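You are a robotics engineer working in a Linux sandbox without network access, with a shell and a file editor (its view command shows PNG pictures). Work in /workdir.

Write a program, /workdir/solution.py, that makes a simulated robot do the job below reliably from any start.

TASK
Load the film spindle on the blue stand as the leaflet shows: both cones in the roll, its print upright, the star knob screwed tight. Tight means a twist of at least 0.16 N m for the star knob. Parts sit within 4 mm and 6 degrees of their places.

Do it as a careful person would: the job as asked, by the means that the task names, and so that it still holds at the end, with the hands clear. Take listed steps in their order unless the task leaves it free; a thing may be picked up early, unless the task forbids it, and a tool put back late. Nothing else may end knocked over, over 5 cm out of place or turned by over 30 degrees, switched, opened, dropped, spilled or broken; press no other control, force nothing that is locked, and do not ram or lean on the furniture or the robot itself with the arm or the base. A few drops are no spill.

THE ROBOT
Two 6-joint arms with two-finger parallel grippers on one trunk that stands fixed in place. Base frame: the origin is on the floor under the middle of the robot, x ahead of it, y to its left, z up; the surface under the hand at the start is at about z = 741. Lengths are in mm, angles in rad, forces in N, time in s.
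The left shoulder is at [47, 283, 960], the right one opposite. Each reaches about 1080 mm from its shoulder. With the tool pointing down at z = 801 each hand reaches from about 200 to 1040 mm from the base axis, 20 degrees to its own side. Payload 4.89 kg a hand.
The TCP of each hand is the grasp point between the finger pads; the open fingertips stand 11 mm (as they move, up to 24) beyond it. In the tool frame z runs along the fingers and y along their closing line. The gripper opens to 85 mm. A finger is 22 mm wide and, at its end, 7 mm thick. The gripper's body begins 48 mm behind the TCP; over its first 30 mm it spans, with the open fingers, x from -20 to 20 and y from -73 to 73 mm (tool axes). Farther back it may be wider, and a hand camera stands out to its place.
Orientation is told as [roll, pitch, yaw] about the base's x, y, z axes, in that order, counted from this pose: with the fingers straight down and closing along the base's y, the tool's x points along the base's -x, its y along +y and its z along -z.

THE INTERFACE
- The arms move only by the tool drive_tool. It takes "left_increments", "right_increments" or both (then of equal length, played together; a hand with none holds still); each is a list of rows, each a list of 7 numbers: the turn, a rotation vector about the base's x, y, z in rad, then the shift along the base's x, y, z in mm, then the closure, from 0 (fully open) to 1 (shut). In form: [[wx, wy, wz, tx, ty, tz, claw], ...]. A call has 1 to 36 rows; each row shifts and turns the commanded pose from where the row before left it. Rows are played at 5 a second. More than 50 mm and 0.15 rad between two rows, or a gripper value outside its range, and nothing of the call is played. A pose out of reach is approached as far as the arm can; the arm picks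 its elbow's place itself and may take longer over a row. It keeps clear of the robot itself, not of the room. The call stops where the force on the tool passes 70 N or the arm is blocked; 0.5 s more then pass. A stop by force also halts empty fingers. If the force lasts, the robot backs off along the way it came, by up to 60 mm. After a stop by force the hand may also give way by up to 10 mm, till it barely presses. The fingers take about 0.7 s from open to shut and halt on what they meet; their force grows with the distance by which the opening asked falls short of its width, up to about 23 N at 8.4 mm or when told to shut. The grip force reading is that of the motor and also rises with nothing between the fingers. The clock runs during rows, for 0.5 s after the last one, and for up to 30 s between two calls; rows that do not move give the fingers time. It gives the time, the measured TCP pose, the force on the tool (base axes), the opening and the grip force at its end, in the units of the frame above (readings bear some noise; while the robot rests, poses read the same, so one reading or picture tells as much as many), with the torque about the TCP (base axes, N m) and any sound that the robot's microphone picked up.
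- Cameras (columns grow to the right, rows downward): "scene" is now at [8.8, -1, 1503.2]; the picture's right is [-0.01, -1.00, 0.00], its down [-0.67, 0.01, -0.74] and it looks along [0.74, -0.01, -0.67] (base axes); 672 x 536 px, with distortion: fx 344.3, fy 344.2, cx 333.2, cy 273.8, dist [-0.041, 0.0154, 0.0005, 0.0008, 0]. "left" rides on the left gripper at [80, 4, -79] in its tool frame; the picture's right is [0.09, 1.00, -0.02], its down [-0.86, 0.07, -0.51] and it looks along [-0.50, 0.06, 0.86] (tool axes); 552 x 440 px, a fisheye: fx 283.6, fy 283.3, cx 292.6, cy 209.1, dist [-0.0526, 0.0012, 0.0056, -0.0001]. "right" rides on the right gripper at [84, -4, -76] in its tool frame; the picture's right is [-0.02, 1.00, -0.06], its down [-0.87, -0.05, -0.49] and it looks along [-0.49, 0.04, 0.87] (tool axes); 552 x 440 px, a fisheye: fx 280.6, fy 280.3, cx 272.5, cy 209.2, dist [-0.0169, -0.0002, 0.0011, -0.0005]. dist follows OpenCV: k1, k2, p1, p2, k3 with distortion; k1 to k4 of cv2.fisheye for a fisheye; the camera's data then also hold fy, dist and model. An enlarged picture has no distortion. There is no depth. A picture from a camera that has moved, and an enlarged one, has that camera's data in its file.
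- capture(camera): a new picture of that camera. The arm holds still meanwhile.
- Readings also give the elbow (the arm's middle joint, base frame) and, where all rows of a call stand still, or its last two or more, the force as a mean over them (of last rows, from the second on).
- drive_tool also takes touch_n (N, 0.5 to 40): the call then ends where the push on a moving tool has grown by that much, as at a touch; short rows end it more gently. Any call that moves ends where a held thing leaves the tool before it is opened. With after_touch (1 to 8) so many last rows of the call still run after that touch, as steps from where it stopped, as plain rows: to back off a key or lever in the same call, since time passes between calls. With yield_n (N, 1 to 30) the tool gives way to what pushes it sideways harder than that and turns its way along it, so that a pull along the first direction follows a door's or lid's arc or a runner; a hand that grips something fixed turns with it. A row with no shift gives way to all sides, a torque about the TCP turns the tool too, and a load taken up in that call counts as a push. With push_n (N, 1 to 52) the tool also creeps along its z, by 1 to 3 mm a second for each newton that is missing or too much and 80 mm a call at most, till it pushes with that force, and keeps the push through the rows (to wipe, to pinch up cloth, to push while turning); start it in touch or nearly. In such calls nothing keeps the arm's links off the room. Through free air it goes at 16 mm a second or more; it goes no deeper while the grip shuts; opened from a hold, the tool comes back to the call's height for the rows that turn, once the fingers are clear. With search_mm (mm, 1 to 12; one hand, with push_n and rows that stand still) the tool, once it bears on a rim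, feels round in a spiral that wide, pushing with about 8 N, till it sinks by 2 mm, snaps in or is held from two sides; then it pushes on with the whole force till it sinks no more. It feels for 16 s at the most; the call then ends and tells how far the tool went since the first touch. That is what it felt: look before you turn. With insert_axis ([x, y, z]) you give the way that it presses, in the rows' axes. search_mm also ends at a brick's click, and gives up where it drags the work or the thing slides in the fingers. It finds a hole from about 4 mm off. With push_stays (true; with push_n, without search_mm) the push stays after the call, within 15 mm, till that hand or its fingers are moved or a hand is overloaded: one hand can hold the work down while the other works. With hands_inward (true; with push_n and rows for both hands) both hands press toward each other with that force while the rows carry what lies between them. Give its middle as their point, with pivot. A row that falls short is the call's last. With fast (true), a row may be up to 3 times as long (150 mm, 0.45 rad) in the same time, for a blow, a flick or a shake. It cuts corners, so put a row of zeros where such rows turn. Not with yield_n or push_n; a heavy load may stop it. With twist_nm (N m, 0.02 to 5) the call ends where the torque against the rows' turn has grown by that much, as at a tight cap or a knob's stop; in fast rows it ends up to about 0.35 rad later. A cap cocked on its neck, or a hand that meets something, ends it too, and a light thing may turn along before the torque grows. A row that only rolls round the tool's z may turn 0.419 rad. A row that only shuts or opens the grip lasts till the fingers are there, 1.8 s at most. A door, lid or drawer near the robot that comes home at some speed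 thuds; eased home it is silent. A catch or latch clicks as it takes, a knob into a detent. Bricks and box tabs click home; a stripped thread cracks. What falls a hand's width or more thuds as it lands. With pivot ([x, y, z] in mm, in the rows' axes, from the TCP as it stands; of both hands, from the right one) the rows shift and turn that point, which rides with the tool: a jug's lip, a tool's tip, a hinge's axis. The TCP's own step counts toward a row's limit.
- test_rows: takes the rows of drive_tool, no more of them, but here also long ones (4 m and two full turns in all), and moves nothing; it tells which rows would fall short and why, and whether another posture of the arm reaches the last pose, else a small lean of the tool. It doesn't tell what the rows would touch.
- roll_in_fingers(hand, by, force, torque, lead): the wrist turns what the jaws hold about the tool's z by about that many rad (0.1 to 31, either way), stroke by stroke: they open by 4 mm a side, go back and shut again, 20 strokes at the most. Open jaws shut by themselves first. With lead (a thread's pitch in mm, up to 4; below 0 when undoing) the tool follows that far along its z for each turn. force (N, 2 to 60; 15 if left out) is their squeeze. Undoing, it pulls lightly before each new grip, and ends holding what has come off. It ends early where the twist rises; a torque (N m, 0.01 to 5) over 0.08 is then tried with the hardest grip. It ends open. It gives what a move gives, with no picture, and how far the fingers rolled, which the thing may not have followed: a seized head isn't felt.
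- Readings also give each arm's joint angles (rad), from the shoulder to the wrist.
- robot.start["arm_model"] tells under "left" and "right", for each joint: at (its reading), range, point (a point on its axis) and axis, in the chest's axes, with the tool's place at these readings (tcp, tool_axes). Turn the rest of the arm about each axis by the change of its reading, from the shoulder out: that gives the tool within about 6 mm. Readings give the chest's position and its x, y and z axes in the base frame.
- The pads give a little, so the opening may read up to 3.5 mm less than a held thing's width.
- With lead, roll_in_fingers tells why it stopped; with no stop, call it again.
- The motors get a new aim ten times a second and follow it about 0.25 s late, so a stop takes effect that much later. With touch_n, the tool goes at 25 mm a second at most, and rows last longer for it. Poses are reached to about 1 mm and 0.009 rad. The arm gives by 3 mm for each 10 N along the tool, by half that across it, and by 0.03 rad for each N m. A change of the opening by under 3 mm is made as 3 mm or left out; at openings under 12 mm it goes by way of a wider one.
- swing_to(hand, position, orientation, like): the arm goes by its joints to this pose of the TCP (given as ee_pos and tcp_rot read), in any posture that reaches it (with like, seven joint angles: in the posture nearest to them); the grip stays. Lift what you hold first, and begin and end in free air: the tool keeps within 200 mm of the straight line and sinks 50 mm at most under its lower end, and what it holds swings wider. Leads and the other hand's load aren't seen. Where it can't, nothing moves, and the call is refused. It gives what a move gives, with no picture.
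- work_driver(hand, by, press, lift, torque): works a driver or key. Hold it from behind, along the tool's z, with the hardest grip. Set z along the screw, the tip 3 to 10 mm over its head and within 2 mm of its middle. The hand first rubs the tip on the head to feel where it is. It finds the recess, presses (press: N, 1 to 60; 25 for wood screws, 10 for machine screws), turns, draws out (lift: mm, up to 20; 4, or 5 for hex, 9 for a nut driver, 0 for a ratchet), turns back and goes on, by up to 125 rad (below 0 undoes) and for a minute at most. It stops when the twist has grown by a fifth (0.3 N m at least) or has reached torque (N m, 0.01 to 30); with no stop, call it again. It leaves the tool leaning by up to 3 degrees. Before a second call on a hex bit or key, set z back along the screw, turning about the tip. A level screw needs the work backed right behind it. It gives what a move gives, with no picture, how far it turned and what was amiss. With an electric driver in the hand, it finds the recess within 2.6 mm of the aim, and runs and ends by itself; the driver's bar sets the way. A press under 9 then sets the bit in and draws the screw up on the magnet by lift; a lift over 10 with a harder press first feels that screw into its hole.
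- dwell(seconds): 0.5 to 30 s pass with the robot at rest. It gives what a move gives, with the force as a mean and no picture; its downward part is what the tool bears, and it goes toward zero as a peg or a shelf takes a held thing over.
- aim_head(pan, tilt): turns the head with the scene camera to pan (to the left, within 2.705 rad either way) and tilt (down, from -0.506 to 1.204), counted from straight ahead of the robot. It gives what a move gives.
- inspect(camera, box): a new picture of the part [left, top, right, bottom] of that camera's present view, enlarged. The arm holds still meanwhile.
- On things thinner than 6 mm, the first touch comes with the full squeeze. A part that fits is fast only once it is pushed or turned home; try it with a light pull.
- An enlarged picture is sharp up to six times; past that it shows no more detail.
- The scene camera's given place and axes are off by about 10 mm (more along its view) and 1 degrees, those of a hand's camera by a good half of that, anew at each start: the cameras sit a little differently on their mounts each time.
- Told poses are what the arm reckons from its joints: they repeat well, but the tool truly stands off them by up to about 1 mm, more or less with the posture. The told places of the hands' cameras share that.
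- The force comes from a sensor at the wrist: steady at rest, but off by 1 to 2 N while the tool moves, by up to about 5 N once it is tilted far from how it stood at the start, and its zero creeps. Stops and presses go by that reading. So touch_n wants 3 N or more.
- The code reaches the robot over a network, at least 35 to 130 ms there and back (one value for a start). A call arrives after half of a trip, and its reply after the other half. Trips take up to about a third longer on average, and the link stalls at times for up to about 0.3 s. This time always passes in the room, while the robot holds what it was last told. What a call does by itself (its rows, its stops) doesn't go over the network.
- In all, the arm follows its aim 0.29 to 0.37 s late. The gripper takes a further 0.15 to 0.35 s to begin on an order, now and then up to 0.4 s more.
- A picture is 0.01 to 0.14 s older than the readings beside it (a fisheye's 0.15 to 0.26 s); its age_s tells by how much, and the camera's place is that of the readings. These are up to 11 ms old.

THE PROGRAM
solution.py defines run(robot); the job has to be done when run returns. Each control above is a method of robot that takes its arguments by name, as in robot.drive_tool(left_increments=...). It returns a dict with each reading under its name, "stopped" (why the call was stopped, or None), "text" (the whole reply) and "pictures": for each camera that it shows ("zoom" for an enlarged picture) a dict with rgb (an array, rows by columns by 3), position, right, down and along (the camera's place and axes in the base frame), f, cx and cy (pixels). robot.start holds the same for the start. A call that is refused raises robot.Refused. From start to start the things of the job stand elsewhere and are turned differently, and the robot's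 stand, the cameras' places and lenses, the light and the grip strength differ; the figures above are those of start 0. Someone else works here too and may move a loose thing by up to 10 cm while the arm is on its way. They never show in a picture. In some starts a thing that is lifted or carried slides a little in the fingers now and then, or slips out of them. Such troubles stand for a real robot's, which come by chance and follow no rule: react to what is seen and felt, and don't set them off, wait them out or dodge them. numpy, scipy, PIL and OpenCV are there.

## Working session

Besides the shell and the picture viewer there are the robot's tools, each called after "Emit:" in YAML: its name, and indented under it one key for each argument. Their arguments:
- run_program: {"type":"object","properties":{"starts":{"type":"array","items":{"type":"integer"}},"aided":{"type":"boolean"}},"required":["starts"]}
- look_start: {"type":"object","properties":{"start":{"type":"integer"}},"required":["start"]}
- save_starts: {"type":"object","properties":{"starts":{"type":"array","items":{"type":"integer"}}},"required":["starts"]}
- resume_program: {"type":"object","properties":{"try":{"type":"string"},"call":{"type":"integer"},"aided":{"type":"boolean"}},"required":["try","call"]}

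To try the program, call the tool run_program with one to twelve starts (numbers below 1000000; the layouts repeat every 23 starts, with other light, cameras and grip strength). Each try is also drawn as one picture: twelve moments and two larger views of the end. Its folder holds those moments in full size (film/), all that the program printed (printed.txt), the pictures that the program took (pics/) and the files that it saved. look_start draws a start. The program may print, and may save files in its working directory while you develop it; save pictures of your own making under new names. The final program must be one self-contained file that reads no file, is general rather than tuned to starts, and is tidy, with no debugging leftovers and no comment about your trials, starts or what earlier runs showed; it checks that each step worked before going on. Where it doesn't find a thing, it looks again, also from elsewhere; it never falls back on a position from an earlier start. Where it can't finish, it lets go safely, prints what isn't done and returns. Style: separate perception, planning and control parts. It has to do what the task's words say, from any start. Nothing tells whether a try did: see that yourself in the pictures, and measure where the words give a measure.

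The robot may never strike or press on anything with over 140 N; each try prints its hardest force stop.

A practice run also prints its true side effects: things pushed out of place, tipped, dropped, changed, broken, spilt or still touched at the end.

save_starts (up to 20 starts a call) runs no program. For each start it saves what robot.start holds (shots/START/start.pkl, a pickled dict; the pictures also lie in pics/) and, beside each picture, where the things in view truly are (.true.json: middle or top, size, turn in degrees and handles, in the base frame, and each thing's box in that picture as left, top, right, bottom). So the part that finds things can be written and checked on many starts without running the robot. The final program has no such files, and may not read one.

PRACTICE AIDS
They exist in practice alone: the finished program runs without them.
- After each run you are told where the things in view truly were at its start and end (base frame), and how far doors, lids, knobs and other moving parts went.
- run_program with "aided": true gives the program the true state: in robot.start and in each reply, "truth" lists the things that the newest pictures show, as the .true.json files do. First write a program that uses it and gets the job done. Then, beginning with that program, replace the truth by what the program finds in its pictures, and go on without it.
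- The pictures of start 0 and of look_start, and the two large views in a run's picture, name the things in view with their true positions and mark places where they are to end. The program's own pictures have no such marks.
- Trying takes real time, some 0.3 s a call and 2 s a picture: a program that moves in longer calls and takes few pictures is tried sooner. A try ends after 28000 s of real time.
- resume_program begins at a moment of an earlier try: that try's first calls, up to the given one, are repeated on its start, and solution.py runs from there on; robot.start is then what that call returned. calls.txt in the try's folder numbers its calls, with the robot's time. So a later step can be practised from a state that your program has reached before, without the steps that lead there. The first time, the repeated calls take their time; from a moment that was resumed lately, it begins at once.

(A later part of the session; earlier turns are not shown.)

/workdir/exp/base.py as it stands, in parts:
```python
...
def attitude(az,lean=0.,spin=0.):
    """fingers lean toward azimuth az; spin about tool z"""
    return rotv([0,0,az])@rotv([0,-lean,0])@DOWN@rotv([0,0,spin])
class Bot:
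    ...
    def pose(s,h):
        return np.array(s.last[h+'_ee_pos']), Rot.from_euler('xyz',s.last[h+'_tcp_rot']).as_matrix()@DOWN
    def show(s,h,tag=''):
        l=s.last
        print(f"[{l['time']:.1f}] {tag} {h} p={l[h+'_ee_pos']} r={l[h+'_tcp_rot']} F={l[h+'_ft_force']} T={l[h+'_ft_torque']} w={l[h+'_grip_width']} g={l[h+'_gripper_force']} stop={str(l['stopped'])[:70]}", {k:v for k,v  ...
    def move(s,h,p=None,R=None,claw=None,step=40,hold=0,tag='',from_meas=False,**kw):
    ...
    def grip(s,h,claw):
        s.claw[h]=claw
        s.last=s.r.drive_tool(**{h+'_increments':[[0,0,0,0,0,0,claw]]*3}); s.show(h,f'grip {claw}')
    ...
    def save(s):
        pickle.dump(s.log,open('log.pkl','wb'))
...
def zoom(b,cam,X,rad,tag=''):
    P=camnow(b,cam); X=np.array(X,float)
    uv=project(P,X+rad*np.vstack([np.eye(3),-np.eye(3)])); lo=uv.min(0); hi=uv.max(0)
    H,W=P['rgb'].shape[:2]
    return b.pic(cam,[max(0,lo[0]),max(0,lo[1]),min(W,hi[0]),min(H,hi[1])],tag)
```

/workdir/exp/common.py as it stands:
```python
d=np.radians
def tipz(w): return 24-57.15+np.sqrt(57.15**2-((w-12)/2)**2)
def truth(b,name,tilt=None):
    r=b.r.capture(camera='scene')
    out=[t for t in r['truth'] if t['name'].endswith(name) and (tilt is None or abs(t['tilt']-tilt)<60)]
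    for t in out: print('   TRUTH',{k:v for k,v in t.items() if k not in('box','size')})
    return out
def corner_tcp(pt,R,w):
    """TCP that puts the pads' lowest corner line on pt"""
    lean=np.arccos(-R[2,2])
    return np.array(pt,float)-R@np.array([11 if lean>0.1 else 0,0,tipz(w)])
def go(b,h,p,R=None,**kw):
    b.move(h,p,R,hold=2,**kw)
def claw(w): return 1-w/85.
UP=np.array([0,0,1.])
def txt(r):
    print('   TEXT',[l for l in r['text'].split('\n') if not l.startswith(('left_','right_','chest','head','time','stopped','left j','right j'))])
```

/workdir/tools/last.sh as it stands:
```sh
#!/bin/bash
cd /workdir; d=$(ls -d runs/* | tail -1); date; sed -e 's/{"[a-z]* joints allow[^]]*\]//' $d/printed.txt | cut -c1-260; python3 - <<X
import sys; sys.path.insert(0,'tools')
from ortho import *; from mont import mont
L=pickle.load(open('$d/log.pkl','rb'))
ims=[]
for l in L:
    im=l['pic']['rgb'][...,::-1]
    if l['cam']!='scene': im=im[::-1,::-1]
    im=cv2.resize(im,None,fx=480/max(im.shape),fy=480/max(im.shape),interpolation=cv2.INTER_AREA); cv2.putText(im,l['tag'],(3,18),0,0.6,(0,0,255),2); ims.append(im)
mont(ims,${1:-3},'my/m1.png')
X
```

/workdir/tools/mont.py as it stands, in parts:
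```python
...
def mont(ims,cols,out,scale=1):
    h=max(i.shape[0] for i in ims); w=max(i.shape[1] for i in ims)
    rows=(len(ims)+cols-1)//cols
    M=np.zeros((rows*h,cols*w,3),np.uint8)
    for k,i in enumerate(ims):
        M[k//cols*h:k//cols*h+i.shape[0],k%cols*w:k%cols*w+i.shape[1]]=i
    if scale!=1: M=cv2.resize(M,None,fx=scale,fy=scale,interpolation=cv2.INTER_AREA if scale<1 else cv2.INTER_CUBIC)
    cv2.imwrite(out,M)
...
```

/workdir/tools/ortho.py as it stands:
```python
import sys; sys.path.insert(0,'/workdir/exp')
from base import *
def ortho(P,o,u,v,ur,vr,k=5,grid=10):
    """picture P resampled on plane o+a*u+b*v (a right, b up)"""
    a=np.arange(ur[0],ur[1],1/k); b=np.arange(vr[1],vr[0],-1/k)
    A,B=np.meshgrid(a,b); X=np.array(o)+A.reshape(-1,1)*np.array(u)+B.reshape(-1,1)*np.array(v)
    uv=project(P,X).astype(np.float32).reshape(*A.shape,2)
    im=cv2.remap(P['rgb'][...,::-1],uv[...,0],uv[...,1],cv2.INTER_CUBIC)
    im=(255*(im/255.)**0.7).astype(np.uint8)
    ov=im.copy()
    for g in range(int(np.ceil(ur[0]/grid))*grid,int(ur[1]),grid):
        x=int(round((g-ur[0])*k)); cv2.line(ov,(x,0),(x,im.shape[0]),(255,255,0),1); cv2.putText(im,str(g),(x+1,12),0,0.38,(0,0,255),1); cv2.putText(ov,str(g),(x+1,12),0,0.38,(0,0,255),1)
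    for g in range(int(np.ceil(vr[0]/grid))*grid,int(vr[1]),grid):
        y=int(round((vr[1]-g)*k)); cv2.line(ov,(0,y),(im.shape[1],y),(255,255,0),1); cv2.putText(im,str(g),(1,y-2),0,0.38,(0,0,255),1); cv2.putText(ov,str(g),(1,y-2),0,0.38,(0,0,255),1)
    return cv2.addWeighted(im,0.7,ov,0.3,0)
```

View /workdir/my/m1.png

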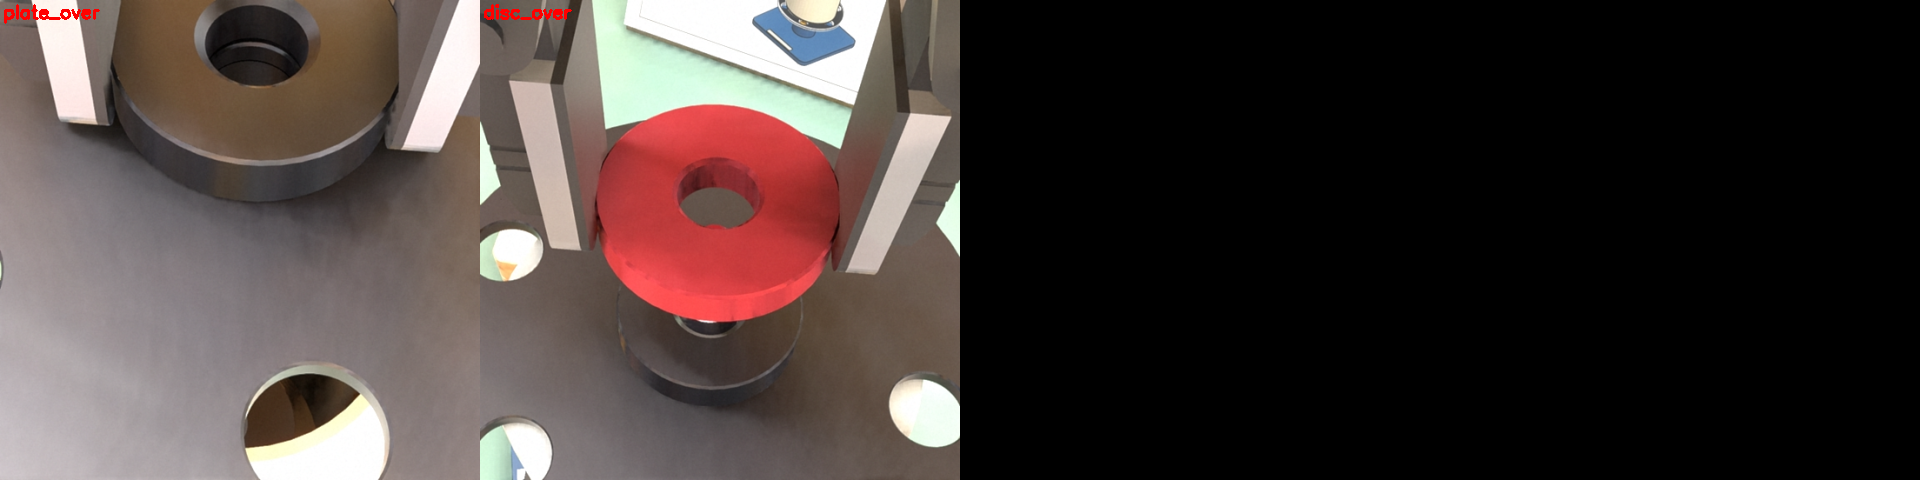

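```bash
cd /workdir; cat > exp/e7.py <<'E'
def run(robot):
    b=Bot(robot); Z=741; S=np.array([735,-22,741.])
    try:
        h='right'; w=41; zg=9
        for n in ('plate','disc'): truth(b,n)
        t=truth(b,'knob')[0]
        R=attitude(d(-6),0)
        if b.last['right_grip_width']<10:
            g=corner_tcp([*t['centre'][:2],Z+zg],R,w)
            b.move(h,g+UP*50,R,claw=claw(w+25)); go(b,h,g,R,step=15,touch_n=5); b.grip(h,1.0)
            b.move(h,g+UP*30,R,step=10,hold=3)
            if b.move(h,g+UP*240,R,hold=3)['stopped']: return
        b.claw[h]=1
        if b.last['right_grip_width']<10: return
        g=corner_tcp(S+UP*zg,R,w)
        b.move(h,g+UP*240,R); go(b,h,g+UP*222,R); truth(b,'knob')
        az=d(-40); a=np.array([np.cos(az),np.sin(az),0])
        b.move('left',S+UP*225-a*170,attitude(az,d(50)),hold=2); zoom(b,'left',S+UP*215,30,'side')
        b.move(h,g+UP*200,R,step=1.5,touch_n=4); truth(b,'knob'); zoom(b,'left',S+UP*215,30,'touch')
        for i in range(2):
            b.last=robot.drive_tool(right_increments=[[0,0,-0.14,0,0,0,1]]*8,push_n=5,twist_nm=0.3); b.show(h,'turn'); txt(b.last); truth(b,'knob'); zoom(b,'left',S+UP*215,30,'turn')
        for i in range(6):
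            b.last=robot.roll_in_fingers(hand=h,by=15,lead=1.5,torque=0.25); b.show(h,'roll'); print(b.last['stopped']); txt(b.last); truth(b,'knob');truth(b,'spindle');truth(b,'stand'); zoom(b,'left',S+UP*215,30,'roll')
    finally: b.save()
E
cat exp/base.py exp/common.py exp/e7.py > solution.py
```

```text
(no output)
```

Emit:
resume_program:
  try: "011_start52"
  call: 151
  aided: true

```text
start 52: the program ran to its end; ended at 443 s after 55 calls; force stops 0; side effects: the hand isn't clear of fs knob; picture: runs/012_start52/film.png
truly, at the start (base frame, mm): spindle middle [856.0, 94.0, 852.0], turned -78.0 degrees; brass pulley middle [654.0, 104.0, 747.0], turned 145.0 degrees; side plate middle [729.0, 358.0, 760.0], turned -20.0 degrees; printed film roll middle [904.0, -254.0, 803.0], turned -143.0 degrees; side plate middle [694.0, -397.0, 760.0], turned -84.0 degrees; red brake disc middle [701.0, -210.0, 745.0], turned -157.0 degrees; star knob middle [619.0, -198.0, 751.0], turned 174.0 degrees; spindle holder middle [856.0, 94.0, 753.0], turned -76.0 degrees; loading stand middle [735.0, -22.0, 754.0], turned -147.0 degrees
truly, at the end (base frame, mm): spindle middle [735.0, -22.0, 854.0], turned -59.0 degrees; side plate middle [735.0, -22.0, 803.0], turned -37.0 degrees; printed film roll middle [734.0, -23.0, 860.0], turned -125.0 degrees; side plate middle [735.0, -22.0, 916.0], turned -86.0 degrees; red brake disc middle [735.0, -22.0, 939.0], turned -159.0 degrees; star knob middle [735.0, -22.0, 953.0], turned 48.0 degrees; loading stand middle [735.0, -22.0, 754.0], turned -147.0 degrees; spindle holder middle [856.0, 94.0, 753.0], turned -77.0 degrees; film spindle leaflet middle [1120.0, -75.0, 884.0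], turned -91.0 degrees
': 4}
the twist at the wrist rose to the torque asked for
   TEXT ['fingers rolled: 6.824', 'strokes: 4']
   TRUTH {'name': 'star knob', 'centre': [735.0, -22.0, 953.0], 'yaw': 48.0, 'tilt': 0, 'foot_top_z': [943.0, 964.0]}
   TRUTH {'name': 'spindle', 'centre': [735.0, -22.0, 854.0], 'yaw': -59.0, 'tilt': 0, 'foot_top_z': [750.0, 957.0]}
   TRUTH {'name': 'loading stand', 'centre': [735.0, -22.0, 754.0], 'yaw': -147.0, 'tilt': 0, 'foot_top_z': [741.0, 768.0]}
[415.4] roll right p=[735.7, -24.9, 977.7] r=[0.01, 0.008, -1.449] F=[-0.3, -0.1, 0.2] T=[0.02, -0.01, 0.01] w=61.2 g=0.0 stop=the twist at the wrist rose to the torque asked for {'fingers rolled': 0.122, 'strokes': 2}
the twist at the wrist rose to the torque asked for
   TEXT ['fingers rolled: 0.122', 'strokes: 2']
   TRUTH {'name': 'star knob', 'centre': [735.0, -22.0, 953.0], 'yaw': 50.0, 'tilt': 0, 'foot_top_z': [943.0, 964.0]}
   TRUTH {'name': 'spindle', 'centre': [735.0, -22.0, 854.0], 'yaw': -57.0, 'tilt': 0, 'foot_top_z': [750.0, 957.0]}
   TRUTH {'name': 'loading stand', 'centre': [735.0, -22.0, 754.0], 'yaw': -147.0, 'tilt': 0, 'foot_top_z': [741.0, 768.0]}
[429.1] roll right p=[735.3, -24.7, 977.7] r=[0.007, 0.007, -1.609] F=[-0.1, -0.1, 0.0] T=[0.02, -0.01, 0.01] w=59.6 g=0.0 stop=the twist at the wrist rose to the torque asked for {'fingers rolled': 0.017, 'strokes': 2}
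the twist at the wrist rose to the torque asked for
   TEXT ['fingers rolled: 0.017', 'strokes: 2']
   TRUTH {'name': 'star knob', 'centre': [735.0, -22.0, 953.0], 'yaw': 47.0, 'tilt': 0, 'foot_top_z': [943.0, 964.0]}
   TRUTH {'name': 'spindle', 'centre': [735.0, -22.0, 854.0], 'yaw': -61.0, 'tilt': 0, 'foot_top_z': [750.0, 957.0]}
   TRUTH {'name': 'loading stand', 'centre': [735.0, -22.0, 754.0], 'yaw': -147.0, 'tilt': 0, 'foot_top_z': [741.0, 768.0]}
[442.7] roll right p=[734.8, -24.5, 977.8] r=[0.005, 0.007, -1.709] F=[-0.1, 0.1, 0.2] T=[-0.01, -0.03, 0.0] w=60.0 g=0.0 stop=the twist at the wrist rose to the torque asked for {'fingers rolled': 0.017, 'strokes': 2}
the twist at the wrist rose to the torque asked for
   TEXT ['fingers rolled: 0.017', 'strokes: 2']
   TRUTH {'name': 'star knob', 'centre': [735.0, -22.0, 953.0], 'yaw': 48.0, 'tilt': 0, 'foot_top_z': [943.0, 964.0]}
   TRUTH {'name': 'spindle', 'centre': [735.0, -22.0, 854.0], 'yaw': -59.0, 'tilt': 0, 'foot_top_z': [750.0, 957.0]}
   TRUTH {'name': 'loading stand', 'centre': [735.0, -22.0, 754.0], 'yaw': -147.0, 'tilt': 0, 'foot_top_z': [741.0, 768.0]}
```

```bash
cd /workdir; tools/last.sh 4 >/dev/null; cut -c1-420 $(ls -d runs/* | tail -1)/printed.txt | grep -v TEXT | head -44; tail -60 $(ls -d runs/* | tail -1)/calls.txt | grep -v -E "capture|inspect" | tr '\n' ';'
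```

```text
   TRUTH {'name': 'side plate', 'centre': [735.0, -22.0, 803.0], 'yaw': -35.0, 'tilt': 0, 'foot_top_z': [785.0, 822.0]}
   TRUTH {'name': 'side plate', 'centre': [735.0, -22.0, 916.0], 'yaw': -84.0, 'tilt': 180, 'foot_top_z': [898.0, 935.0]}
   TRUTH {'name': 'red brake disc', 'centre': [735.0, -22.0, 939.0], 'yaw': -157.0, 'tilt': 0, 'foot_top_z': [935.0, 942.0]}
   TRUTH {'name': 'star knob', 'centre': [639.0, -132.0, 751.0], 'yaw': 173.0, 'tilt': 0, 'foot_top_z': [741.0, 762.0]}
[208.9]  ->[ 639.  -132.   822.1] right p=[638.9, -131.2, 822.2] r=[-0.007, -0.005, -0.11] F=[-0.4, -0.4, 0.8] T=[0.08, -0.05, 0.02] w=65.6 g=0.1 stop=None {}
[212.1]  ->[ 639.  -132.   772.1] right p=[638.9, -131.5, 772.2] r=[-0.005, -0.007, -0.11] F=[-0.3, 0.1, 0.1] T=[0.0, -0.03, 0.03] w=65.6 g=0.1 stop=None {}
[213.9] grip 1.0 right p=[639.0, -131.4, 772.4] r=[-0.005, -0.007, -0.11] F=[-0.1, 0.0, 0.2] T=[0.0, -0.01, 0.02] w=41.2 g=33.5 stop=None {}
[215.9]  ->[ 639.  -132.   802.1] right p=[638.9, -131.7, 802.0] r=[-0.005, -0.007, -0.11] F=[-0.2, -0.1, -0.7] T=[0.02, -0.02, 0.0] w=41.2 g=33.4 stop=None {}
[218.4]  ->[ 639.  -132.  1012.1] right p=[639.0, -131.6, 1011.8] r=[-0.005, -0.007, -0.11] F=[-0.5, 0.0, -0.5] T=[0.01, -0.05, 0.0] w=41.2 g=33.0 stop=None {}
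[219.9]  ->[ 735.   -22.  1012.1] right p=[735.2, -21.3, 1012.3] r=[-0.005, -0.005, -0.11] F=[-0.4, -0.5, -0.3] T=[0.08, -0.05, 0.02] w=41.2 g=32.6 stop=None {}
[221.2]  ->[735.  -22.  994.1] right p=[735.1, -21.9, 994.6] r=[-0.005, -0.007, -0.11] F=[-0.2, 0.1, 0.1] T=[-0.01, -0.02, 0.02] w=41.2 g=32.8 stop=None {}
   TRUTH {'name': 'star knob', 'centre': [735.0, -22.0, 974.0], 'yaw': 169.0, 'tilt': 0, 'foot_top_z': [963.0, 984.0]}
[223.9]  ->[604.8  87.3 966. ] left p=[604.2, 87.7, 966.3] r=[0.003, -0.873, -0.698] F=[-0.8, -1.1, 0.1] T=[0.09, -0.05, 0.15] w=85.2 g=0.1 stop=None {}
[226.5]  ->[735.  -22.  972.1] right p=[735.2, -21.9, 983.2] r=[-0.005, -0.007, -0.11] F=[-0.4, 0.2, 0.7] T=[-0.03, -0.06, 0.01] w=41.2 g=32.9 stop=stopped in row 10 (right hand): the force on the tool changed by as mu {}
   TRUTH {'name': 'star knob', 'centre': [735.0, -22.0, 962.0], 'yaw': 169.0, 'tilt': 0, 'foot_top_z': [952.0, 973.0]}
[229.0] turn right p=[735.0, -21.9, 982.9] r=[-0.005, -0.007, -1.227] F=[-0.8, -0.2, 4.0] T=[0.03, -0.03, 0.05] w=41.2 g=32.8 stop=None {}
   TRUTH {'name': 'star knob', 'centre': [735.0, -22.0, 962.0], 'yaw': 105.0, 'tilt': 0, 'foot_top_z': [952.0, 973.0]}
[231.5] turn right p=[734.9, -21.4, 982.4] r=[-0.005, -0.005, -2.347] F=[-0.2, -0.4, 5.9] T=[0.01, 0.01, 0.04] w=41.2 g=32.6 stop=None {}
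   TRUTH {'name': 'star knob', 'centre': [735.0, -21.0, 962.0], 'yaw': 40.0, 'tilt': 0, 'foot_top_z': [951.0, 972.0]}
[295.9] roll right p=[735.7, -21.7, 980.4] r=[-0.009, 0.012, -1.637] F=[-0.5, -0.2, 0.0] T=[0.02, -0.06, 0.01] w=61.2 g=0.0 stop=None {'fingers rolled': 14.992, 'strokes': 6}
None
   TRUTH {'name': 'star knob', 'centre': [735.0, -22.0, 959.0], 'yaw': -98.0, 'tilt': 0, 'foot_top_z': [948.0, 969.0]}
   TRUTH {'name': 'spindle', 'centre': [735.0, -22.0, 854.0], 'yaw': -61.0, 'tilt': 0, 'foot_top_z': [750.0, 957.0]}
   TRUTH {'name': 'loading stand', 'centre': [735.0, -22.0, 754.0], 'yaw': -147.0, 'tilt': 0, 'foot_top_z': [741.0, 768.0]}
[362.3] roll right p=[736.2, -23.7, 978.4] r=[0.011, 0.016, -0.929] F=[-0.7, 0.3, -0.1] T=[-0.04, -0.08, 0.02] w=61.2 g=0.1 stop=None {'fingers rolled': 14.992, 'strokes': 6}
None
   TRUTH {'name': 'star knob', 'centre': [735.0, -22.0, 955.0], 'yaw': 123.0, 'tilt': 0, 'foot_top_z': [945.0, 966.0]}
   TRUTH {'name': 'spindle', 'centre': [735.0, -22.0, 854.0], 'yaw': -60.0, 'tilt': 0, 'foot_top_z': [750.0, 957.0]}
   TRUTH {'name': 'loading stand', 'centre': [735.0, -22.0, 754.0], 'yaw': -147.0, 'tilt': 0, 'foot_top_z': [741.0, 768.0]}
[401.6] roll right p=[736.2, -24.7, 977.4] r=[0.014, 0.011, -1.257] F=[-0.6, 0.1, 0.2] T=[0.0, -0.09, 0.01] w=61.2 g=0.1 stop=the twist at the wrist rose to the torque asked for {'fingers rolled': 6.824, 'strokes': 4}
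the twist at the wrist rose to the torque asked for
   TRUTH {'name': 'star knob', 'centre': [735.0, -22.0, 953.0], 'yaw': 48.0, 'tilt': 0, 'foot_top_z': [943.0, 964.0]}
   TRUTH {'name': 'spindle', 'centre': [735.0, -22.0, 854.0], 'yaw': -59.0, 'tilt': 0, 'foot_top_z': [750.0, 957.0]}
   TRUTH {'name': 'loading stand', 'centre': [735.0, -22.0, 754.0], 'yaw': -147.0, 'tilt': 0, 'foot_top_z': [741.0, 768.0]}
[415.4] roll right p=[735.7, -24.9, 977.7] r=[0.01, 0.008, -1.449] F=[-0.3, -0.1, 0.2] T=[0.02, -0.01, 0.01] w=61.2 g=0.0 stop=the twist at the wrist rose to the torque asked for {'fingers rolled': 0.122, 'strokes': 2}
the twist at the wrist rose to the torque asked for
   TRUTH {'name': 'star knob', 'centre': [735.0, -22.0, 953.0], 'yaw': 50.0, 'tilt': 0, 'foot_top_z': [943.0, 964.0]}
   TRUTH {'name': 'spindle', 'centre': [735.0, -22.0, 854.0], 'yaw': -57.0, 'tilt': 0, 'foot_top_z': [750.0, 957.0]}
   TRUTH {'name': 'loading stand', 'centre': [735.0, -22.0, 754.0], 'yaw': -147.0, 'tilt': 0, 'foot_top_z': [741.0, 768.0]}
[429.1] roll right p=[735.3, -24.7, 977.7] r=[0.007, 0.007, -1.609] F=[-0.1, -0.1, 0.0] T=[0.02, -0.01, 0.01] w=59.6 g=0.0 stop=the twist at the wrist rose to the torque asked for {'fingers rolled': 0.017, 'strokes': 2}
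the twist at the wrist rose to the torque asked for
   TRUTH {'name': 'star knob', 'centre': [735.0, -22.0, 953.0], 'yaw': 47.0, 'tilt': 0, 'foot_top_z': [943.0, 964.0]}
   TRUTH {'name': 'spindle', 'centre': [735.0, -22.0, 854.0], 'yaw': -61.0, 'tilt': 0, 'foot_top_z': [750.0, 957.0]}
   TRUTH {'name': 'loading stand', 'centre': [735.0, -22.0, 754.0], 'yaw': -147.0, 'tilt': 0, 'foot_top_z': [741.0, 768.0]}
147 200.1 s drive_tool;148 202.2 s drive_tool;150 204.2 s drive_tool;151 206.7 s drive_tool;158 208.9 s drive_tool;159 212.1 s drive_tool;160 213.9 s drive_tool;161 215.9 s drive_tool;162 218.4 s drive_tool;163 219.9 s drive_tool;164 221.2 s drive_tool;166 223.9 s drive_tool;168 226.5 s drive_tool;171 229.0 s drive_tool;174 231.5 s drive_tool;177 295.9 s roll_in_fingers;182 362.3 s roll_in_fingers;187 401.6 s roll_in_fingers;192 415.4 s roll_in_fingers;197 429.1 s roll_in_fingers;202 442.7 s roll_in_fingers;
```

View /workdir/my/m1.png

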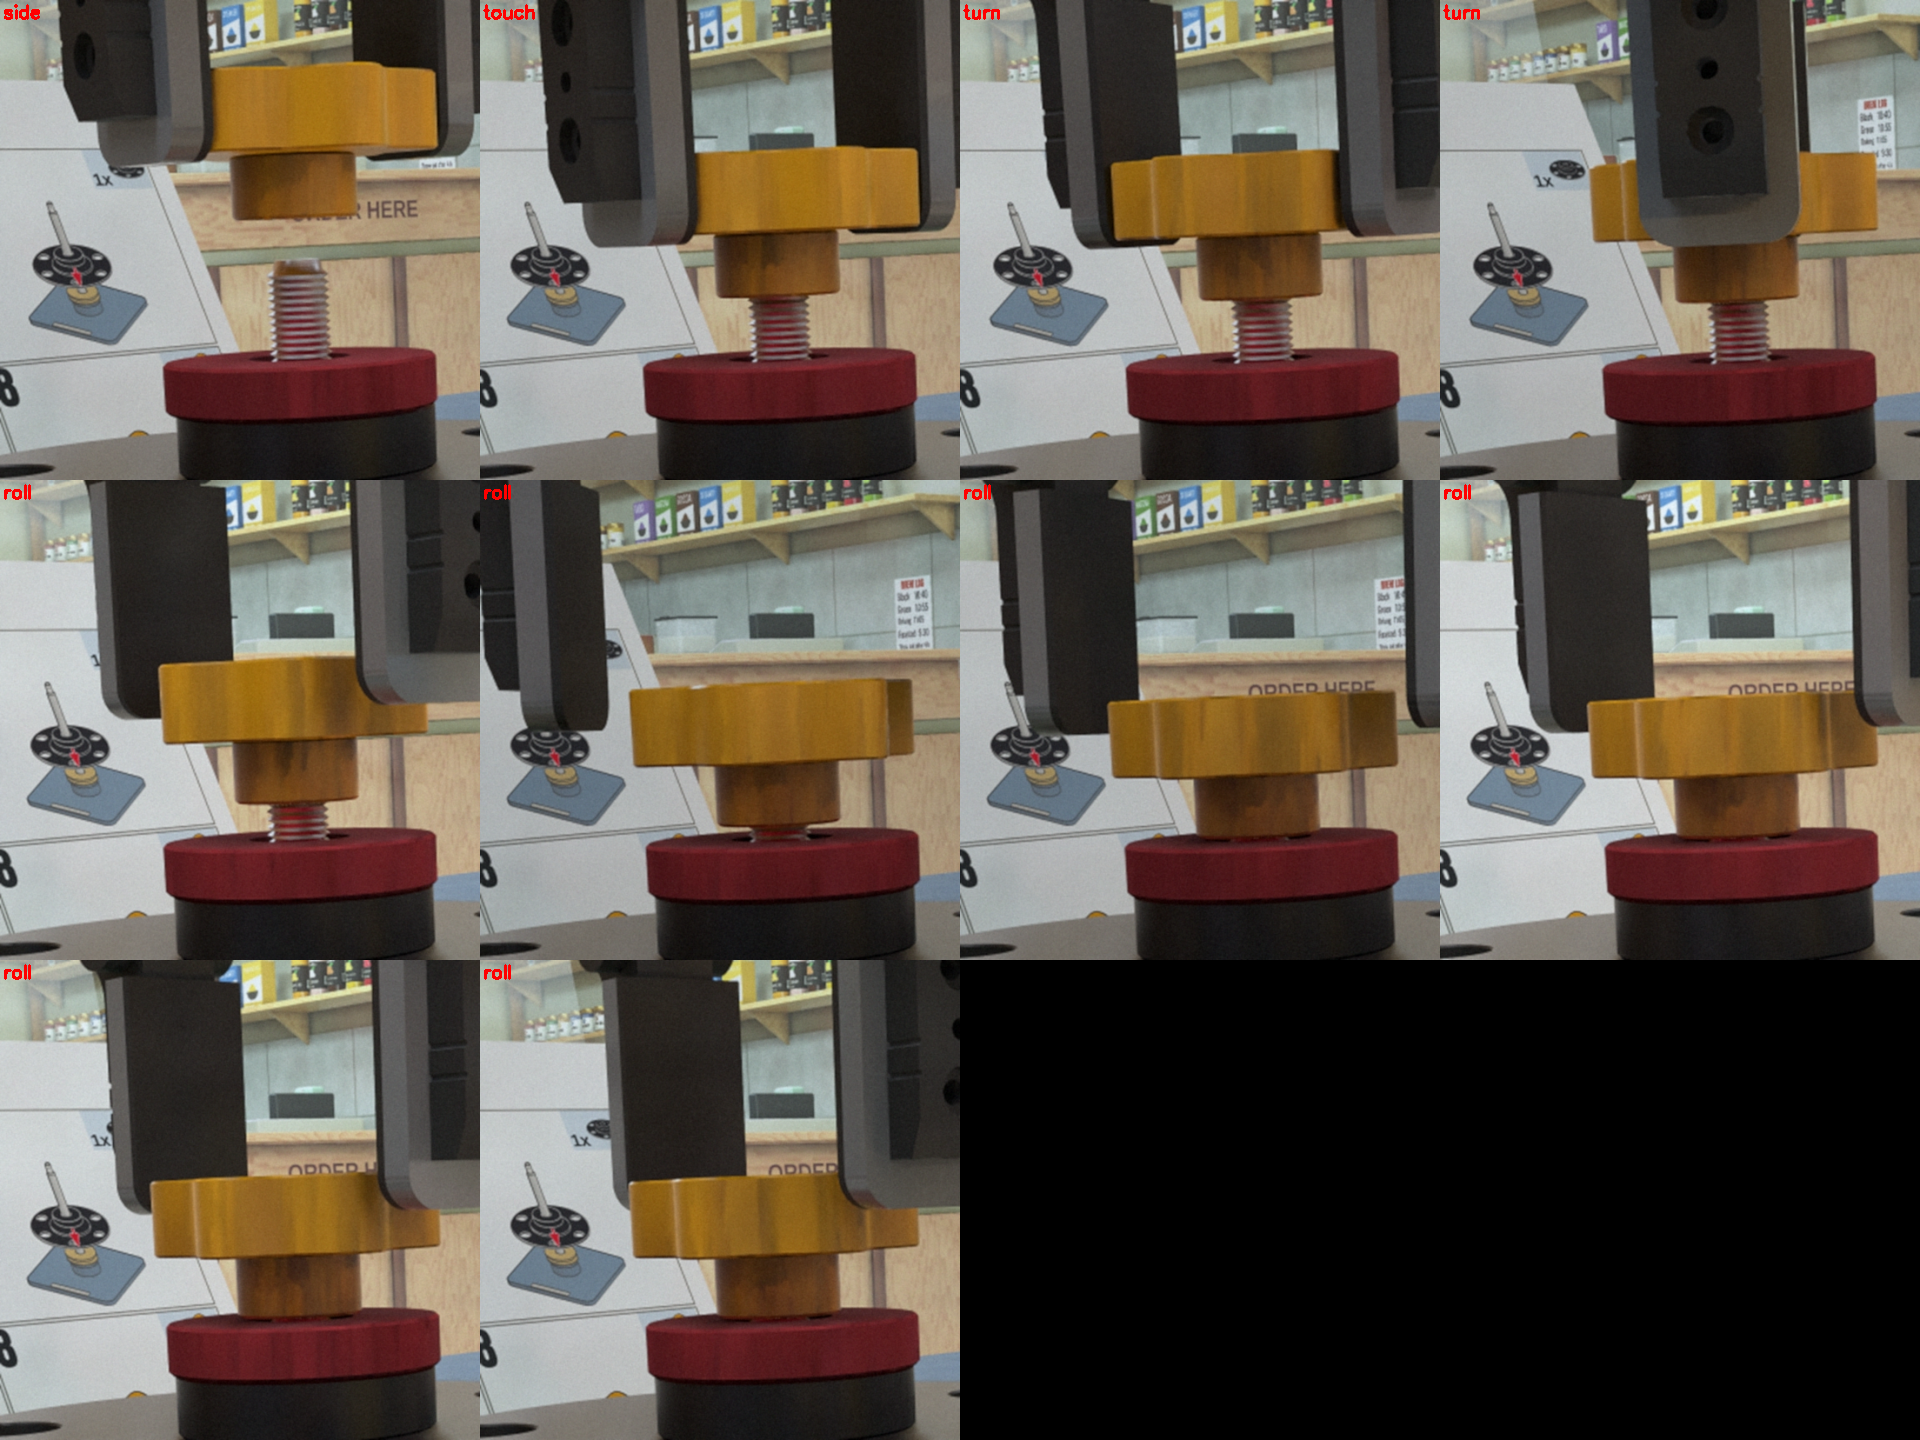

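```bash
cd /workdir; cat > exp/e8.py <<'E'
def run(robot):
    b=Bot(robot); Z=741; S=np.array([735,-22,741.])
    try:
        h='right'; b.show(h); truth(b,'knob')
        if b.last['right_grip_width']<10: return
        def turn(a,c,lead=0,step=0.3,**kw):
            n=int(np.ceil(abs(a)/step)); z=b.pose(h)[1][:,2]
            b.last=robot.drive_tool(right_increments=[[*(z*a/n),0,0,-lead*a/n/6.283,c]]*n+[[0]*6+[c]]*2,**kw); b.show(h,f'turn {a:.2f}'); return b.last['stopped']
        turn(2.4,1,1.5,0.2,twist_nm=0.15)
        for i in range(9):
            b.grip(h,claw(58)); turn(-d(300),claw(58),step=0.4); b.grip(h,1)
            st=turn(d(300),1,1.5,0.2,twist_nm=0.12); truth(b,'knob')
            if st: print(st); break
        b.grip(h,claw(58)); turn(-d(60),claw(58),step=0.4); b.grip(h,1)
        for i in range(14):
            turn(0.03,1); truth(b,'knob'); truth(b,'stand')
    finally: b.save()
E
cat exp/base.py exp/common.py exp/e8.py > solution.py
```

```text
(no output)
```

Emit:
resume_program:
  try: "012_start52"
  call: 168
  aided: true

```text
start 52: the program ran to its end; ended at 378 s after 90 calls; force stops 0; side effects: the hand isn't clear of fs spindle; picture: runs/013_start52/film.png
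truly, at the start (base frame, mm): spindle middle [856.0, 94.0, 852.0], turned -78.0 degrees; brass pulley middle [654.0, 104.0, 747.0], turned 145.0 degrees; side plate middle [729.0, 358.0, 760.0], turned -20.0 degrees; printed film roll middle [904.0, -254.0, 803.0], turned -143.0 degrees; side plate middle [694.0, -397.0, 760.0], turned -84.0 degrees; red brake disc middle [701.0, -210.0, 745.0], turned -157.0 degrees; star knob middle [619.0, -198.0, 751.0], turned 174.0 degrees; spindle holder middle [856.0, 94.0, 753.0], turned -76.0 degrees; loading stand middle [735.0, -22.0, 754.0], turned -147.0 degrees
truly, at the end (base frame, mm): spindle middle [731.0, -24.0, 854.0], turned -57.0 degrees; brass pulley middle [734.0, -22.0, 779.0], turned 140.0 degrees; side plate middle [733.0, -23.0, 803.0], turned -35.0 degrees; printed film roll middle [730.0, -25.0, 860.0], turned -123.0 degrees; side plate middle [728.0, -26.0, 916.0], turned -85.0 degrees; red brake disc middle [727.0, -26.0, 939.0], turned -157.0 degrees; star knob middle [727.0, -26.0, 953.0], turned 63.0 degrees; loading stand middle [735.0, -22.0, 754.0], turned -147.0 degrees; spindle holder middle [856.0, 94.0, 753.0], turned -77.0 degrees; film spindle leaflet middle [1120.0, -75.0, 884.0], turned -91.0 degrees
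tre': [727.0, -26.0, 953.0], 'yaw': 63.0, 'tilt': 3, 'foot_top_z': [942.0, 965.0]}
   TRUTH {'name': 'loading stand', 'centre': [735.0, -22.0, 754.0], 'yaw': -147.0, 'tilt': 0, 'foot_top_z': [741.0, 768.0]}
[369.9] turn 0.03 right p=[734.9, -20.4, 988.7] r=[0.02, 0.033, 2.983] F=[-0.4, 0.2, -0.1] T=[-0.02, -0.06, 0.0] w=0.0 g=27.6 stop=None {}
   TRUTH {'name': 'star knob', 'centre': [727.0, -26.0, 953.0], 'yaw': 63.0, 'tilt': 3, 'foot_top_z': [942.0, 965.0]}
   TRUTH {'name': 'loading stand', 'centre': [735.0, -22.0, 754.0], 'yaw': -147.0, 'tilt': 0, 'foot_top_z': [741.0, 768.0]}
[371.4] turn 0.03 right p=[734.9, -20.5, 988.8] r=[0.011, 0.029, 2.957] F=[-0.4, -0.2, -0.2] T=[0.02, -0.03, 0.02] w=0.0 g=27.3 stop=None {}
   TRUTH {'name': 'star knob', 'centre': [727.0, -26.0, 953.0], 'yaw': 63.0, 'tilt': 3, 'foot_top_z': [942.0, 965.0]}
   TRUTH {'name': 'loading stand', 'centre': [735.0, -22.0, 754.0], 'yaw': -147.0, 'tilt': 0, 'foot_top_z': [741.0, 768.0]}
[372.9] turn 0.03 right p=[734.9, -20.4, 988.8] r=[0.01, 0.031, 2.927] F=[-0.2, -0.1, -0.1] T=[-0.02, -0.01, -0.01] w=0.0 g=27.6 stop=None {}
   TRUTH {'name': 'star knob', 'centre': [727.0, -26.0, 953.0], 'yaw': 63.0, 'tilt': 3, 'foot_top_z': [942.0, 965.0]}
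   TRUTH {'name': 'loading stand', 'centre': [735.0, -22.0, 754.0], 'yaw': -147.0, 'tilt': 0, 'foot_top_z': [741.0, 768.0]}
[374.4] turn 0.03 right p=[735.0, -20.4, 988.9] r=[0.011, 0.031, 2.897] F=[-0.1, 0.0, 0.2] T=[-0.01, 0.0, 0.01] w=0.0 g=27.1 stop=None {}
   TRUTH {'name': 'star knob', 'centre': [727.0, -26.0, 953.0], 'yaw': 63.0, 'tilt': 3, 'foot_top_z': [942.0, 965.0]}
   TRUTH {'name': 'loading stand', 'centre': [735.0, -22.0, 754.0], 'yaw': -147.0, 'tilt': 0, 'foot_top_z': [741.0, 768.0]}
[375.9] turn 0.03 right p=[735.0, -20.4, 988.9] r=[0.011, 0.032, 2.866] F=[-0.4, 0.1, 0.1] T=[-0.01, -0.04, -0.01] w=0.0 g=27.4 stop=None {}
   TRUTH {'name': 'star knob', 'centre': [727.0, -26.0, 953.0], 'yaw': 63.0, 'tilt': 3, 'foot_top_z': [942.0, 965.0]}
   TRUTH {'name': 'loading stand', 'centre': [735.0, -22.0, 754.0], 'yaw': -147.0, 'tilt': 0, 'foot_top_z': [741.0, 768.0]}
[377.4] turn 0.03 right p=[735.0, -20.4, 988.9] r=[0.011, 0.031, 2.838] F=[-0.6, -0.3, 0.0] T=[0.04, -0.07, 0.01] w=0.0 g=27.4 stop=None {}
   TRUTH {'name': 'star knob', 'centre': [727.0, -26.0, 953.0], 'yaw': 63.0, 'tilt': 3, 'foot_top_z': [942.0, 965.0]}
   TRUTH {'name': 'loading stand', 'centre': [735.0, -22.0, 754.0], 'yaw': -147.0, 'tilt': 0, 'foot_top_z': [741.0, 768.0]}
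```

```bash
cd /workdir; sed -e "s/'name': //; s/'centre': //; s/'foot_top_z': //" $(ls -d runs/* | tail -1)/printed.txt | grep -v "grip 0.3" | cut -c1-200 | sed -n '1,16p;30,200p'
```

```text
[226.5]  right p=[735.4, -21.9, 983.2] r=[-0.005, -0.007, -0.11] F=[-0.5, 0.2, -0.7] T=[-0.02, -0.08, 0.02] w=41.2 g=33.4 stop=stopped in row 9 (right hand): the force on the tool changed by as muc {'
   TRUTH {'star knob', [735.0, -22.0, 962.0], 'yaw': 173.0, 'tilt': 0, [952.0, 973.0]}
[230.4] turn 2.40 right p=[735.0, -21.3, 982.8] r=[-0.004, 0.002, -2.506] F=[-1.3, 1.0, -3.0] T=[0.23, 0.19, -0.02] w=41.2 g=33.6 stop=None {}
[235.9] turn -5.24 right p=[735.6, -22.0, 983.3] r=[0.003, 0.01, 2.728] F=[-0.4, 0.0, -0.2] T=[0.0, -0.06, 0.03] w=58.0 g=0.0 stop=None {}
[238.3] grip 1 right p=[735.6, -22.0, 983.5] r=[0.003, 0.01, 2.728] F=[-0.3, 0.0, 0.0] T=[-0.01, -0.04, 0.03] w=41.2 g=33.8 stop=None {}
[244.8] turn 5.24 right p=[735.5, -21.3, 982.4] r=[0.002, -0.002, -2.509] F=[-1.3, 0.5, -0.4] T=[0.11, 0.16, 0.02] w=41.2 g=33.8 stop=None {}
   TRUTH {'star knob', [735.0, -22.0, 961.0], 'yaw': 96.0, 'tilt': 0, [950.0, 971.0]}
[250.4] turn -5.24 right p=[735.3, -21.8, 983.4] r=[0.004, 0.012, 2.726] F=[-0.1, 0.1, -0.4] T=[0.0, -0.02, 0.0] w=58.0 g=0.1 stop=None {}
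[252.8] grip 1 right p=[735.3, -21.9, 983.5] r=[0.004, 0.012, 2.726] F=[-0.1, -0.1, -0.2] T=[0.03, -0.01, 0.0] w=41.2 g=33.9 stop=None {}
[261.3] turn 5.24 right p=[734.8, -21.4, 982.5] r=[0.003, -0.005, -2.51] F=[-1.0, 0.8, -0.1] T=[0.3, 0.21, 0.02] w=41.2 g=33.9 stop=None {}
   TRUTH {'star knob', [734.0, -22.0, 960.0], 'yaw': 156.0, 'tilt': 0, [949.0, 970.0]}
[267.2] turn -5.24 right p=[735.2, -21.9, 983.6] r=[0.005, 0.014, 2.726] F=[-0.2, -0.1, 0.1] T=[0.03, -0.02, 0.0] w=58.0 g=0.0 stop=None {}
[268.9] grip 1 right p=[735.2, -21.9, 983.8] r=[0.005, 0.014, 2.726] F=[-0.4, -0.1, -0.1] T=[0.03, -0.04, 0.0] w=41.2 g=33.3 stop=None {}
[277.8] turn 5.24 right p=[734.8, -21.4, 982.6] r=[0.007, 0.0, -2.506] F=[-0.9, 1.2, -0.1] T=[0.25, 0.28, 0.02] w=41.2 g=33.1 stop=None {}
   TRUTH {'star knob', [734.0, -22.0, 958.0], 'yaw': -144.0, 'tilt': 0, [948.0, 969.0]}
[283.4] turn -5.24 right p=[735.2, -21.5, 983.7] r=[0.005, 0.014, 2.73] F=[-0.2, 0.0, 0.0] T=[0.02, -0.03, 0.0] w=58.0 g=0.1 stop=None {}
[342.5] turn 5.24 right p=[735.2, -21.7, 982.4] r=[0.011, 0.009, -2.51] F=[-1.0, 0.9, -0.1] T=[0.3, 0.23, 0.01] w=41.2 g=33.7 stop=None {}
   TRUTH {'star knob', [734.0, -22.0, 954.0], 'yaw': 97.0, 'tilt': 0, [943.0, 964.0]}
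[348.2] turn -5.24 right p=[735.3, -21.5, 983.2] r=[0.003, 0.028, 2.725] F=[-0.3, 0.3, -0.1] T=[-0.04, -0.03, 0.01] w=58.0 g=0.1 stop=None {}
[349.9] grip 1 right p=[735.3, -21.5, 983.3] r=[0.003, 0.028, 2.723] F=[-0.1, 0.0, 0.2] T=[-0.01, 0.0, 0.01] w=41.2 g=33.0 stop=None {}
[351.4] turn 5.24 right p=[735.1, -21.4, 983.3] r=[-0.002, 0.025, 2.194] F=[-0.1, 0.3, 0.0] T=[0.06, -0.07, -0.28] w=41.2 g=33.5 stop=stopped in row 5 (right hand): the torque grew by the amount asked
   TRUTH {'star knob', [735.0, -22.0, 953.0], 'yaw': 67.0, 'tilt': 0, [943.0, 964.0]}
stopped in row 5 (right hand): the torque grew by the amount asked; the commanded pose is now the measured one
[355.0] turn -1.05 right p=[735.1, -21.4, 983.0] r=[0.025, 0.014, -3.028] F=[0.1, -0.2, 0.3] T=[0.02, 0.04, 0.0] w=58.0 g=0.0 stop=None {}
[356.8] grip 1 right p=[734.7, -20.5, 988.4] r=[0.023, 0.021, -3.028] F=[0.0, -0.1, 0.2] T=[0.04, 0.0, 0.0] w=0.0 g=27.4 stop=stopped in row 3 (right hand): the held thing left the tool; the comma {}
[358.1] turn 0.03 right p=[734.7, -20.4, 988.6] r=[0.023, 0.021, -3.054] F=[-0.3, -0.2, -0.2] T=[0.05, -0.03, 0.01] w=0.0 g=27.7 stop=None {}
   TRUTH {'star knob', [727.0, -26.0, 953.0], 'yaw': 63.0, 'tilt': 3, [942.0, 965.0]}
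   TRUTH {'loading stand', [735.0, -22.0, 754.0], 'yaw': -147.0, 'tilt': 0, [741.0, 768.0]}
[359.6] turn 0.03 right p=[734.7, -20.4, 988.6] r=[0.023, 0.021, -3.089] F=[-0.5, 0.0, 0.1] T=[0.02, -0.07, 0.0] w=0.0 g=27.2 stop=None {}
   TRUTH {'star knob', [727.0, -26.0, 953.0], 'yaw': 63.0, 'tilt': 3, [942.0, 965.0]}
   TRUTH {'loading stand', [735.0, -22.0, 754.0], 'yaw': -147.0, 'tilt': 0, [741.0, 768.0]}
[361.1] turn 0.03 right p=[734.7, -20.4, 988.6] r=[0.023, 0.021, -3.115] F=[-0.2, -0.1, 0.1] T=[0.03, 0.0, 0.01] w=0.0 g=27.2 stop=None {}
   TRUTH {'star knob', [727.0, -26.0, 953.0], 'yaw': 63.0, 'tilt': 3, [942.0, 965.0]}
   TRUTH {'loading stand', [735.0, -22.0, 754.0], 'yaw': -147.0, 'tilt': 0, [741.0, 768.0]}
[362.5] turn 0.03 right p=[734.7, -20.3, 988.6] r=[0.023, 0.023, 3.138] F=[-0.5, 0.0, 0.3] T=[0.01, -0.07, -0.01] w=0.0 g=27.5 stop=None {}
   TRUTH {'star knob', [727.0, -26.0, 953.0], 'yaw': 63.0, 'tilt': 3, [942.0, 965.0]}
   TRUTH {'loading stand', [735.0, -22.0, 754.0], 'yaw': -147.0, 'tilt': 0, [741.0, 768.0]}
[364.0] turn 0.03 right p=[734.8, -20.4, 988.7] r=[0.023, 0.023, 3.109] F=[-0.4, 0.0, 0.1] T=[0.0, -0.05, 0.01] w=0.0 g=27.4 stop=None {}
   TRUTH {'star knob', [727.0, -26.0, 953.0], 'yaw': 63.0, 'tilt': 3, [942.0, 965.0]}
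   TRUTH {'loading stand', [735.0, -22.0, 754.0], 'yaw': -147.0, 'tilt': 0, [741.0, 768.0]}
[365.5] turn 0.03 right p=[734.8, -20.3, 988.8] r=[0.022, 0.022, 3.079] F=[-0.4, 0.2, 0.2] T=[-0.02, -0.04, 0.01] w=0.0 g=27.5 stop=None {}
   TRUTH {'star knob', [727.0, -26.0, 953.0], 'yaw': 63.0, 'tilt': 3, [942.0, 965.0]}
   TRUTH {'loading stand', [735.0, -22.0, 754.0], 'yaw': -147.0, 'tilt': 0, [741.0, 768.0]}
[367.0] turn 0.03 right p=[734.9, -20.4, 988.7] r=[0.021, 0.025, 3.047] F=[-0.3, 0.3, -0.2] T=[-0.03, -0.03, 0.02] w=0.0 g=27.1 stop=None {}
   TRUTH {'star knob', [727.0, -26.0, 953.0], 'yaw': 63.0, 'tilt': 3, [942.0, 965.0]}
   TRUTH {'loading stand', [735.0, -22.0, 754.0], 'yaw': -147.0, 'tilt': 0, [741.0, 768.0]}
[368.5] turn 0.03 right p=[734.9, -20.4, 988.7] r=[0.023, 0.024, 3.021] F=[-0.4, 0.3, 0.2] T=[-0.03, -0.03, 0.01] w=0.0 g=27.1 stop=None {}
   TRUTH {'star knob', [727.0, -26.0, 953.0], 'yaw': 63.0, 'tilt': 3, [942.0, 965.0]}
   TRUTH {'loading stand', [735.0, -22.0, 754.0], 'yaw': -147.0, 'tilt': 0, [741.0, 768.0]}
[369.9] turn 0.03 right p=[734.9, -20.4, 988.7] r=[0.02, 0.033, 2.983] F=[-0.4, 0.2, -0.1] T=[-0.02, -0.06, 0.0] w=0.0 g=27.6 stop=None {}
   TRUTH {'star knob', [727.0, -26.0, 953.0], 'yaw': 63.0, 'tilt': 3, [942.0, 965.0]}
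   TRUTH {'loading stand', [735.0, -22.0, 754.0], 'yaw': -147.0, 'tilt': 0, [741.0, 768.0]}
[371.4] turn 0.03 right p=[734.9, -20.5, 988.8] r=[0.011, 0.029, 2.957] F=[-0.4, -0.2, -0.2] T=[0.02, -0.03, 0.02] w=0.0 g=27.3 stop=None {}
   TRUTH {'star knob', [727.0, -26.0, 953.0], 'yaw': 63.0, 'tilt': 3, [942.0, 965.0]}
   TRUTH {'loading stand', [735.0, -22.0, 754.0], 'yaw': -147.0, 'tilt': 0, [741.0, 768.0]}
[372.9] turn 0.03 right p=[734.9, -20.4, 988.8] r=[0.01, 0.031, 2.927] F=[-0.2, -0.1, -0.1] T=[-0.02, -0.01, -0.01] w=0.0 g=27.6 stop=None {}
   TRUTH {'star knob', [727.0, -26.0, 953.0], 'yaw': 63.0, 'tilt': 3, [942.0, 965.0]}
   TRUTH {'loading stand', [735.0, -22.0, 754.0], 'yaw': -147.0, 'tilt': 0, [741.0, 768.0]}
[374.4] turn 0.03 right p=[735.0, -20.4, 988.9] r=[0.011, 0.031, 2.897] F=[-0.1, 0.0, 0.2] T=[-0.01, 0.0, 0.01] w=0.0 g=27.1 stop=None {}
   TRUTH {'star knob', [727.0, -26.0, 953.0], 'yaw': 63.0, 'tilt': 3, [942.0, 965.0]}
   TRUTH {'loading stand', [735.0, -22.0, 754.0], 'yaw': -147.0, 'tilt': 0, [741.0, 768.0]}
[375.9] turn 0.03 right p=[735.0, -20.4, 988.9] r=[0.011, 0.032, 2.866] F=[-0.4, 0.1, 0.1] T=[-0.01, -0.04, -0.01] w=0.0 g=27.4 stop=None {}
   TRUTH {'star knob', [727.0, -26.0, 953.0], 'yaw': 63.0, 'tilt': 3, [942.0, 965.0]}
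   TRUTH {'loading stand', [735.0, -22.0, 754.0], 'yaw': -147.0, 'tilt': 0, [741.0, 768.0]}
[377.4] turn 0.03 right p=[735.0, -20.4, 988.9] r=[0.011, 0.031, 2.838] F=[-0.6, -0.3, 0.0] T=[0.04, -0.07, 0.01] w=0.0 g=27.4 stop=None {}
   TRUTH {'star knob', [727.0, -26.0, 953.0], 'yaw': 63.0, 'tilt': 3, [942.0, 965.0]}
   TRUTH {'loading stand', [735.0, -22.0, 754.0], 'yaw': -147.0, 'tilt': 0, [741.0, 768.0]}
```

```bash
cd /workdir; python3 - <<'E'
import sys; sys.path.insert(0,'tools')
from ortho import *; from mont import mont
L=pickle.load(open('runs/006_start52/log.pkl','rb'))
T={l['tag']:l['pic'] for l in L}
print(list(T))
def side(tag,c,ur,vr,k):
    P=T[tag]; v=np.array(c)-P['position']; u=np.cross(v,[0,0,1.]); u/=np.linalg.norm(u)
    return ortho(P,c,u,[0,0,1],ur,vr,k,5)
mont([side('plateB_side',[694,-397,741],(-70,70),(-10,50),10)],1,'my/a.png')
a=cv2.imread('my/a.png')
r1=np.hstack([side('pulley_side',[654,104,741],(-35,35),(-10,25),10),side('knob_side',[619,-198,741],(-35,35),(-5,30),10)])
r2=np.hstack([side('tip_side',[856,94,749],(-35,35),(170,215),10),side('foot_side',[736,-21,818.5],(-35,35),(-10,35),10)])
cv2.imwrite('my/m1.png',np.vstack([a,r1,r2]))
E
```

```text
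['plateA_top', 'plateA_obl', 'plateA_side', 'pulley_top', 'pulley_obl', 'pulley_side', 'stand_top', 'stand_obl', 'stand_side', 'plateB_top', 'plateB_obl', 'plateB_side', 'knob_top', 'knob_obl', 'knob_side', 'disc_top', 'disc_obl', 'stand2_top', 'stand2_obl', 'roll_top', 'roll_obl', 'tip_side', 'holder', '', 'foot_own', 'foot_own2', 'foot_side', 'boss_side']
```

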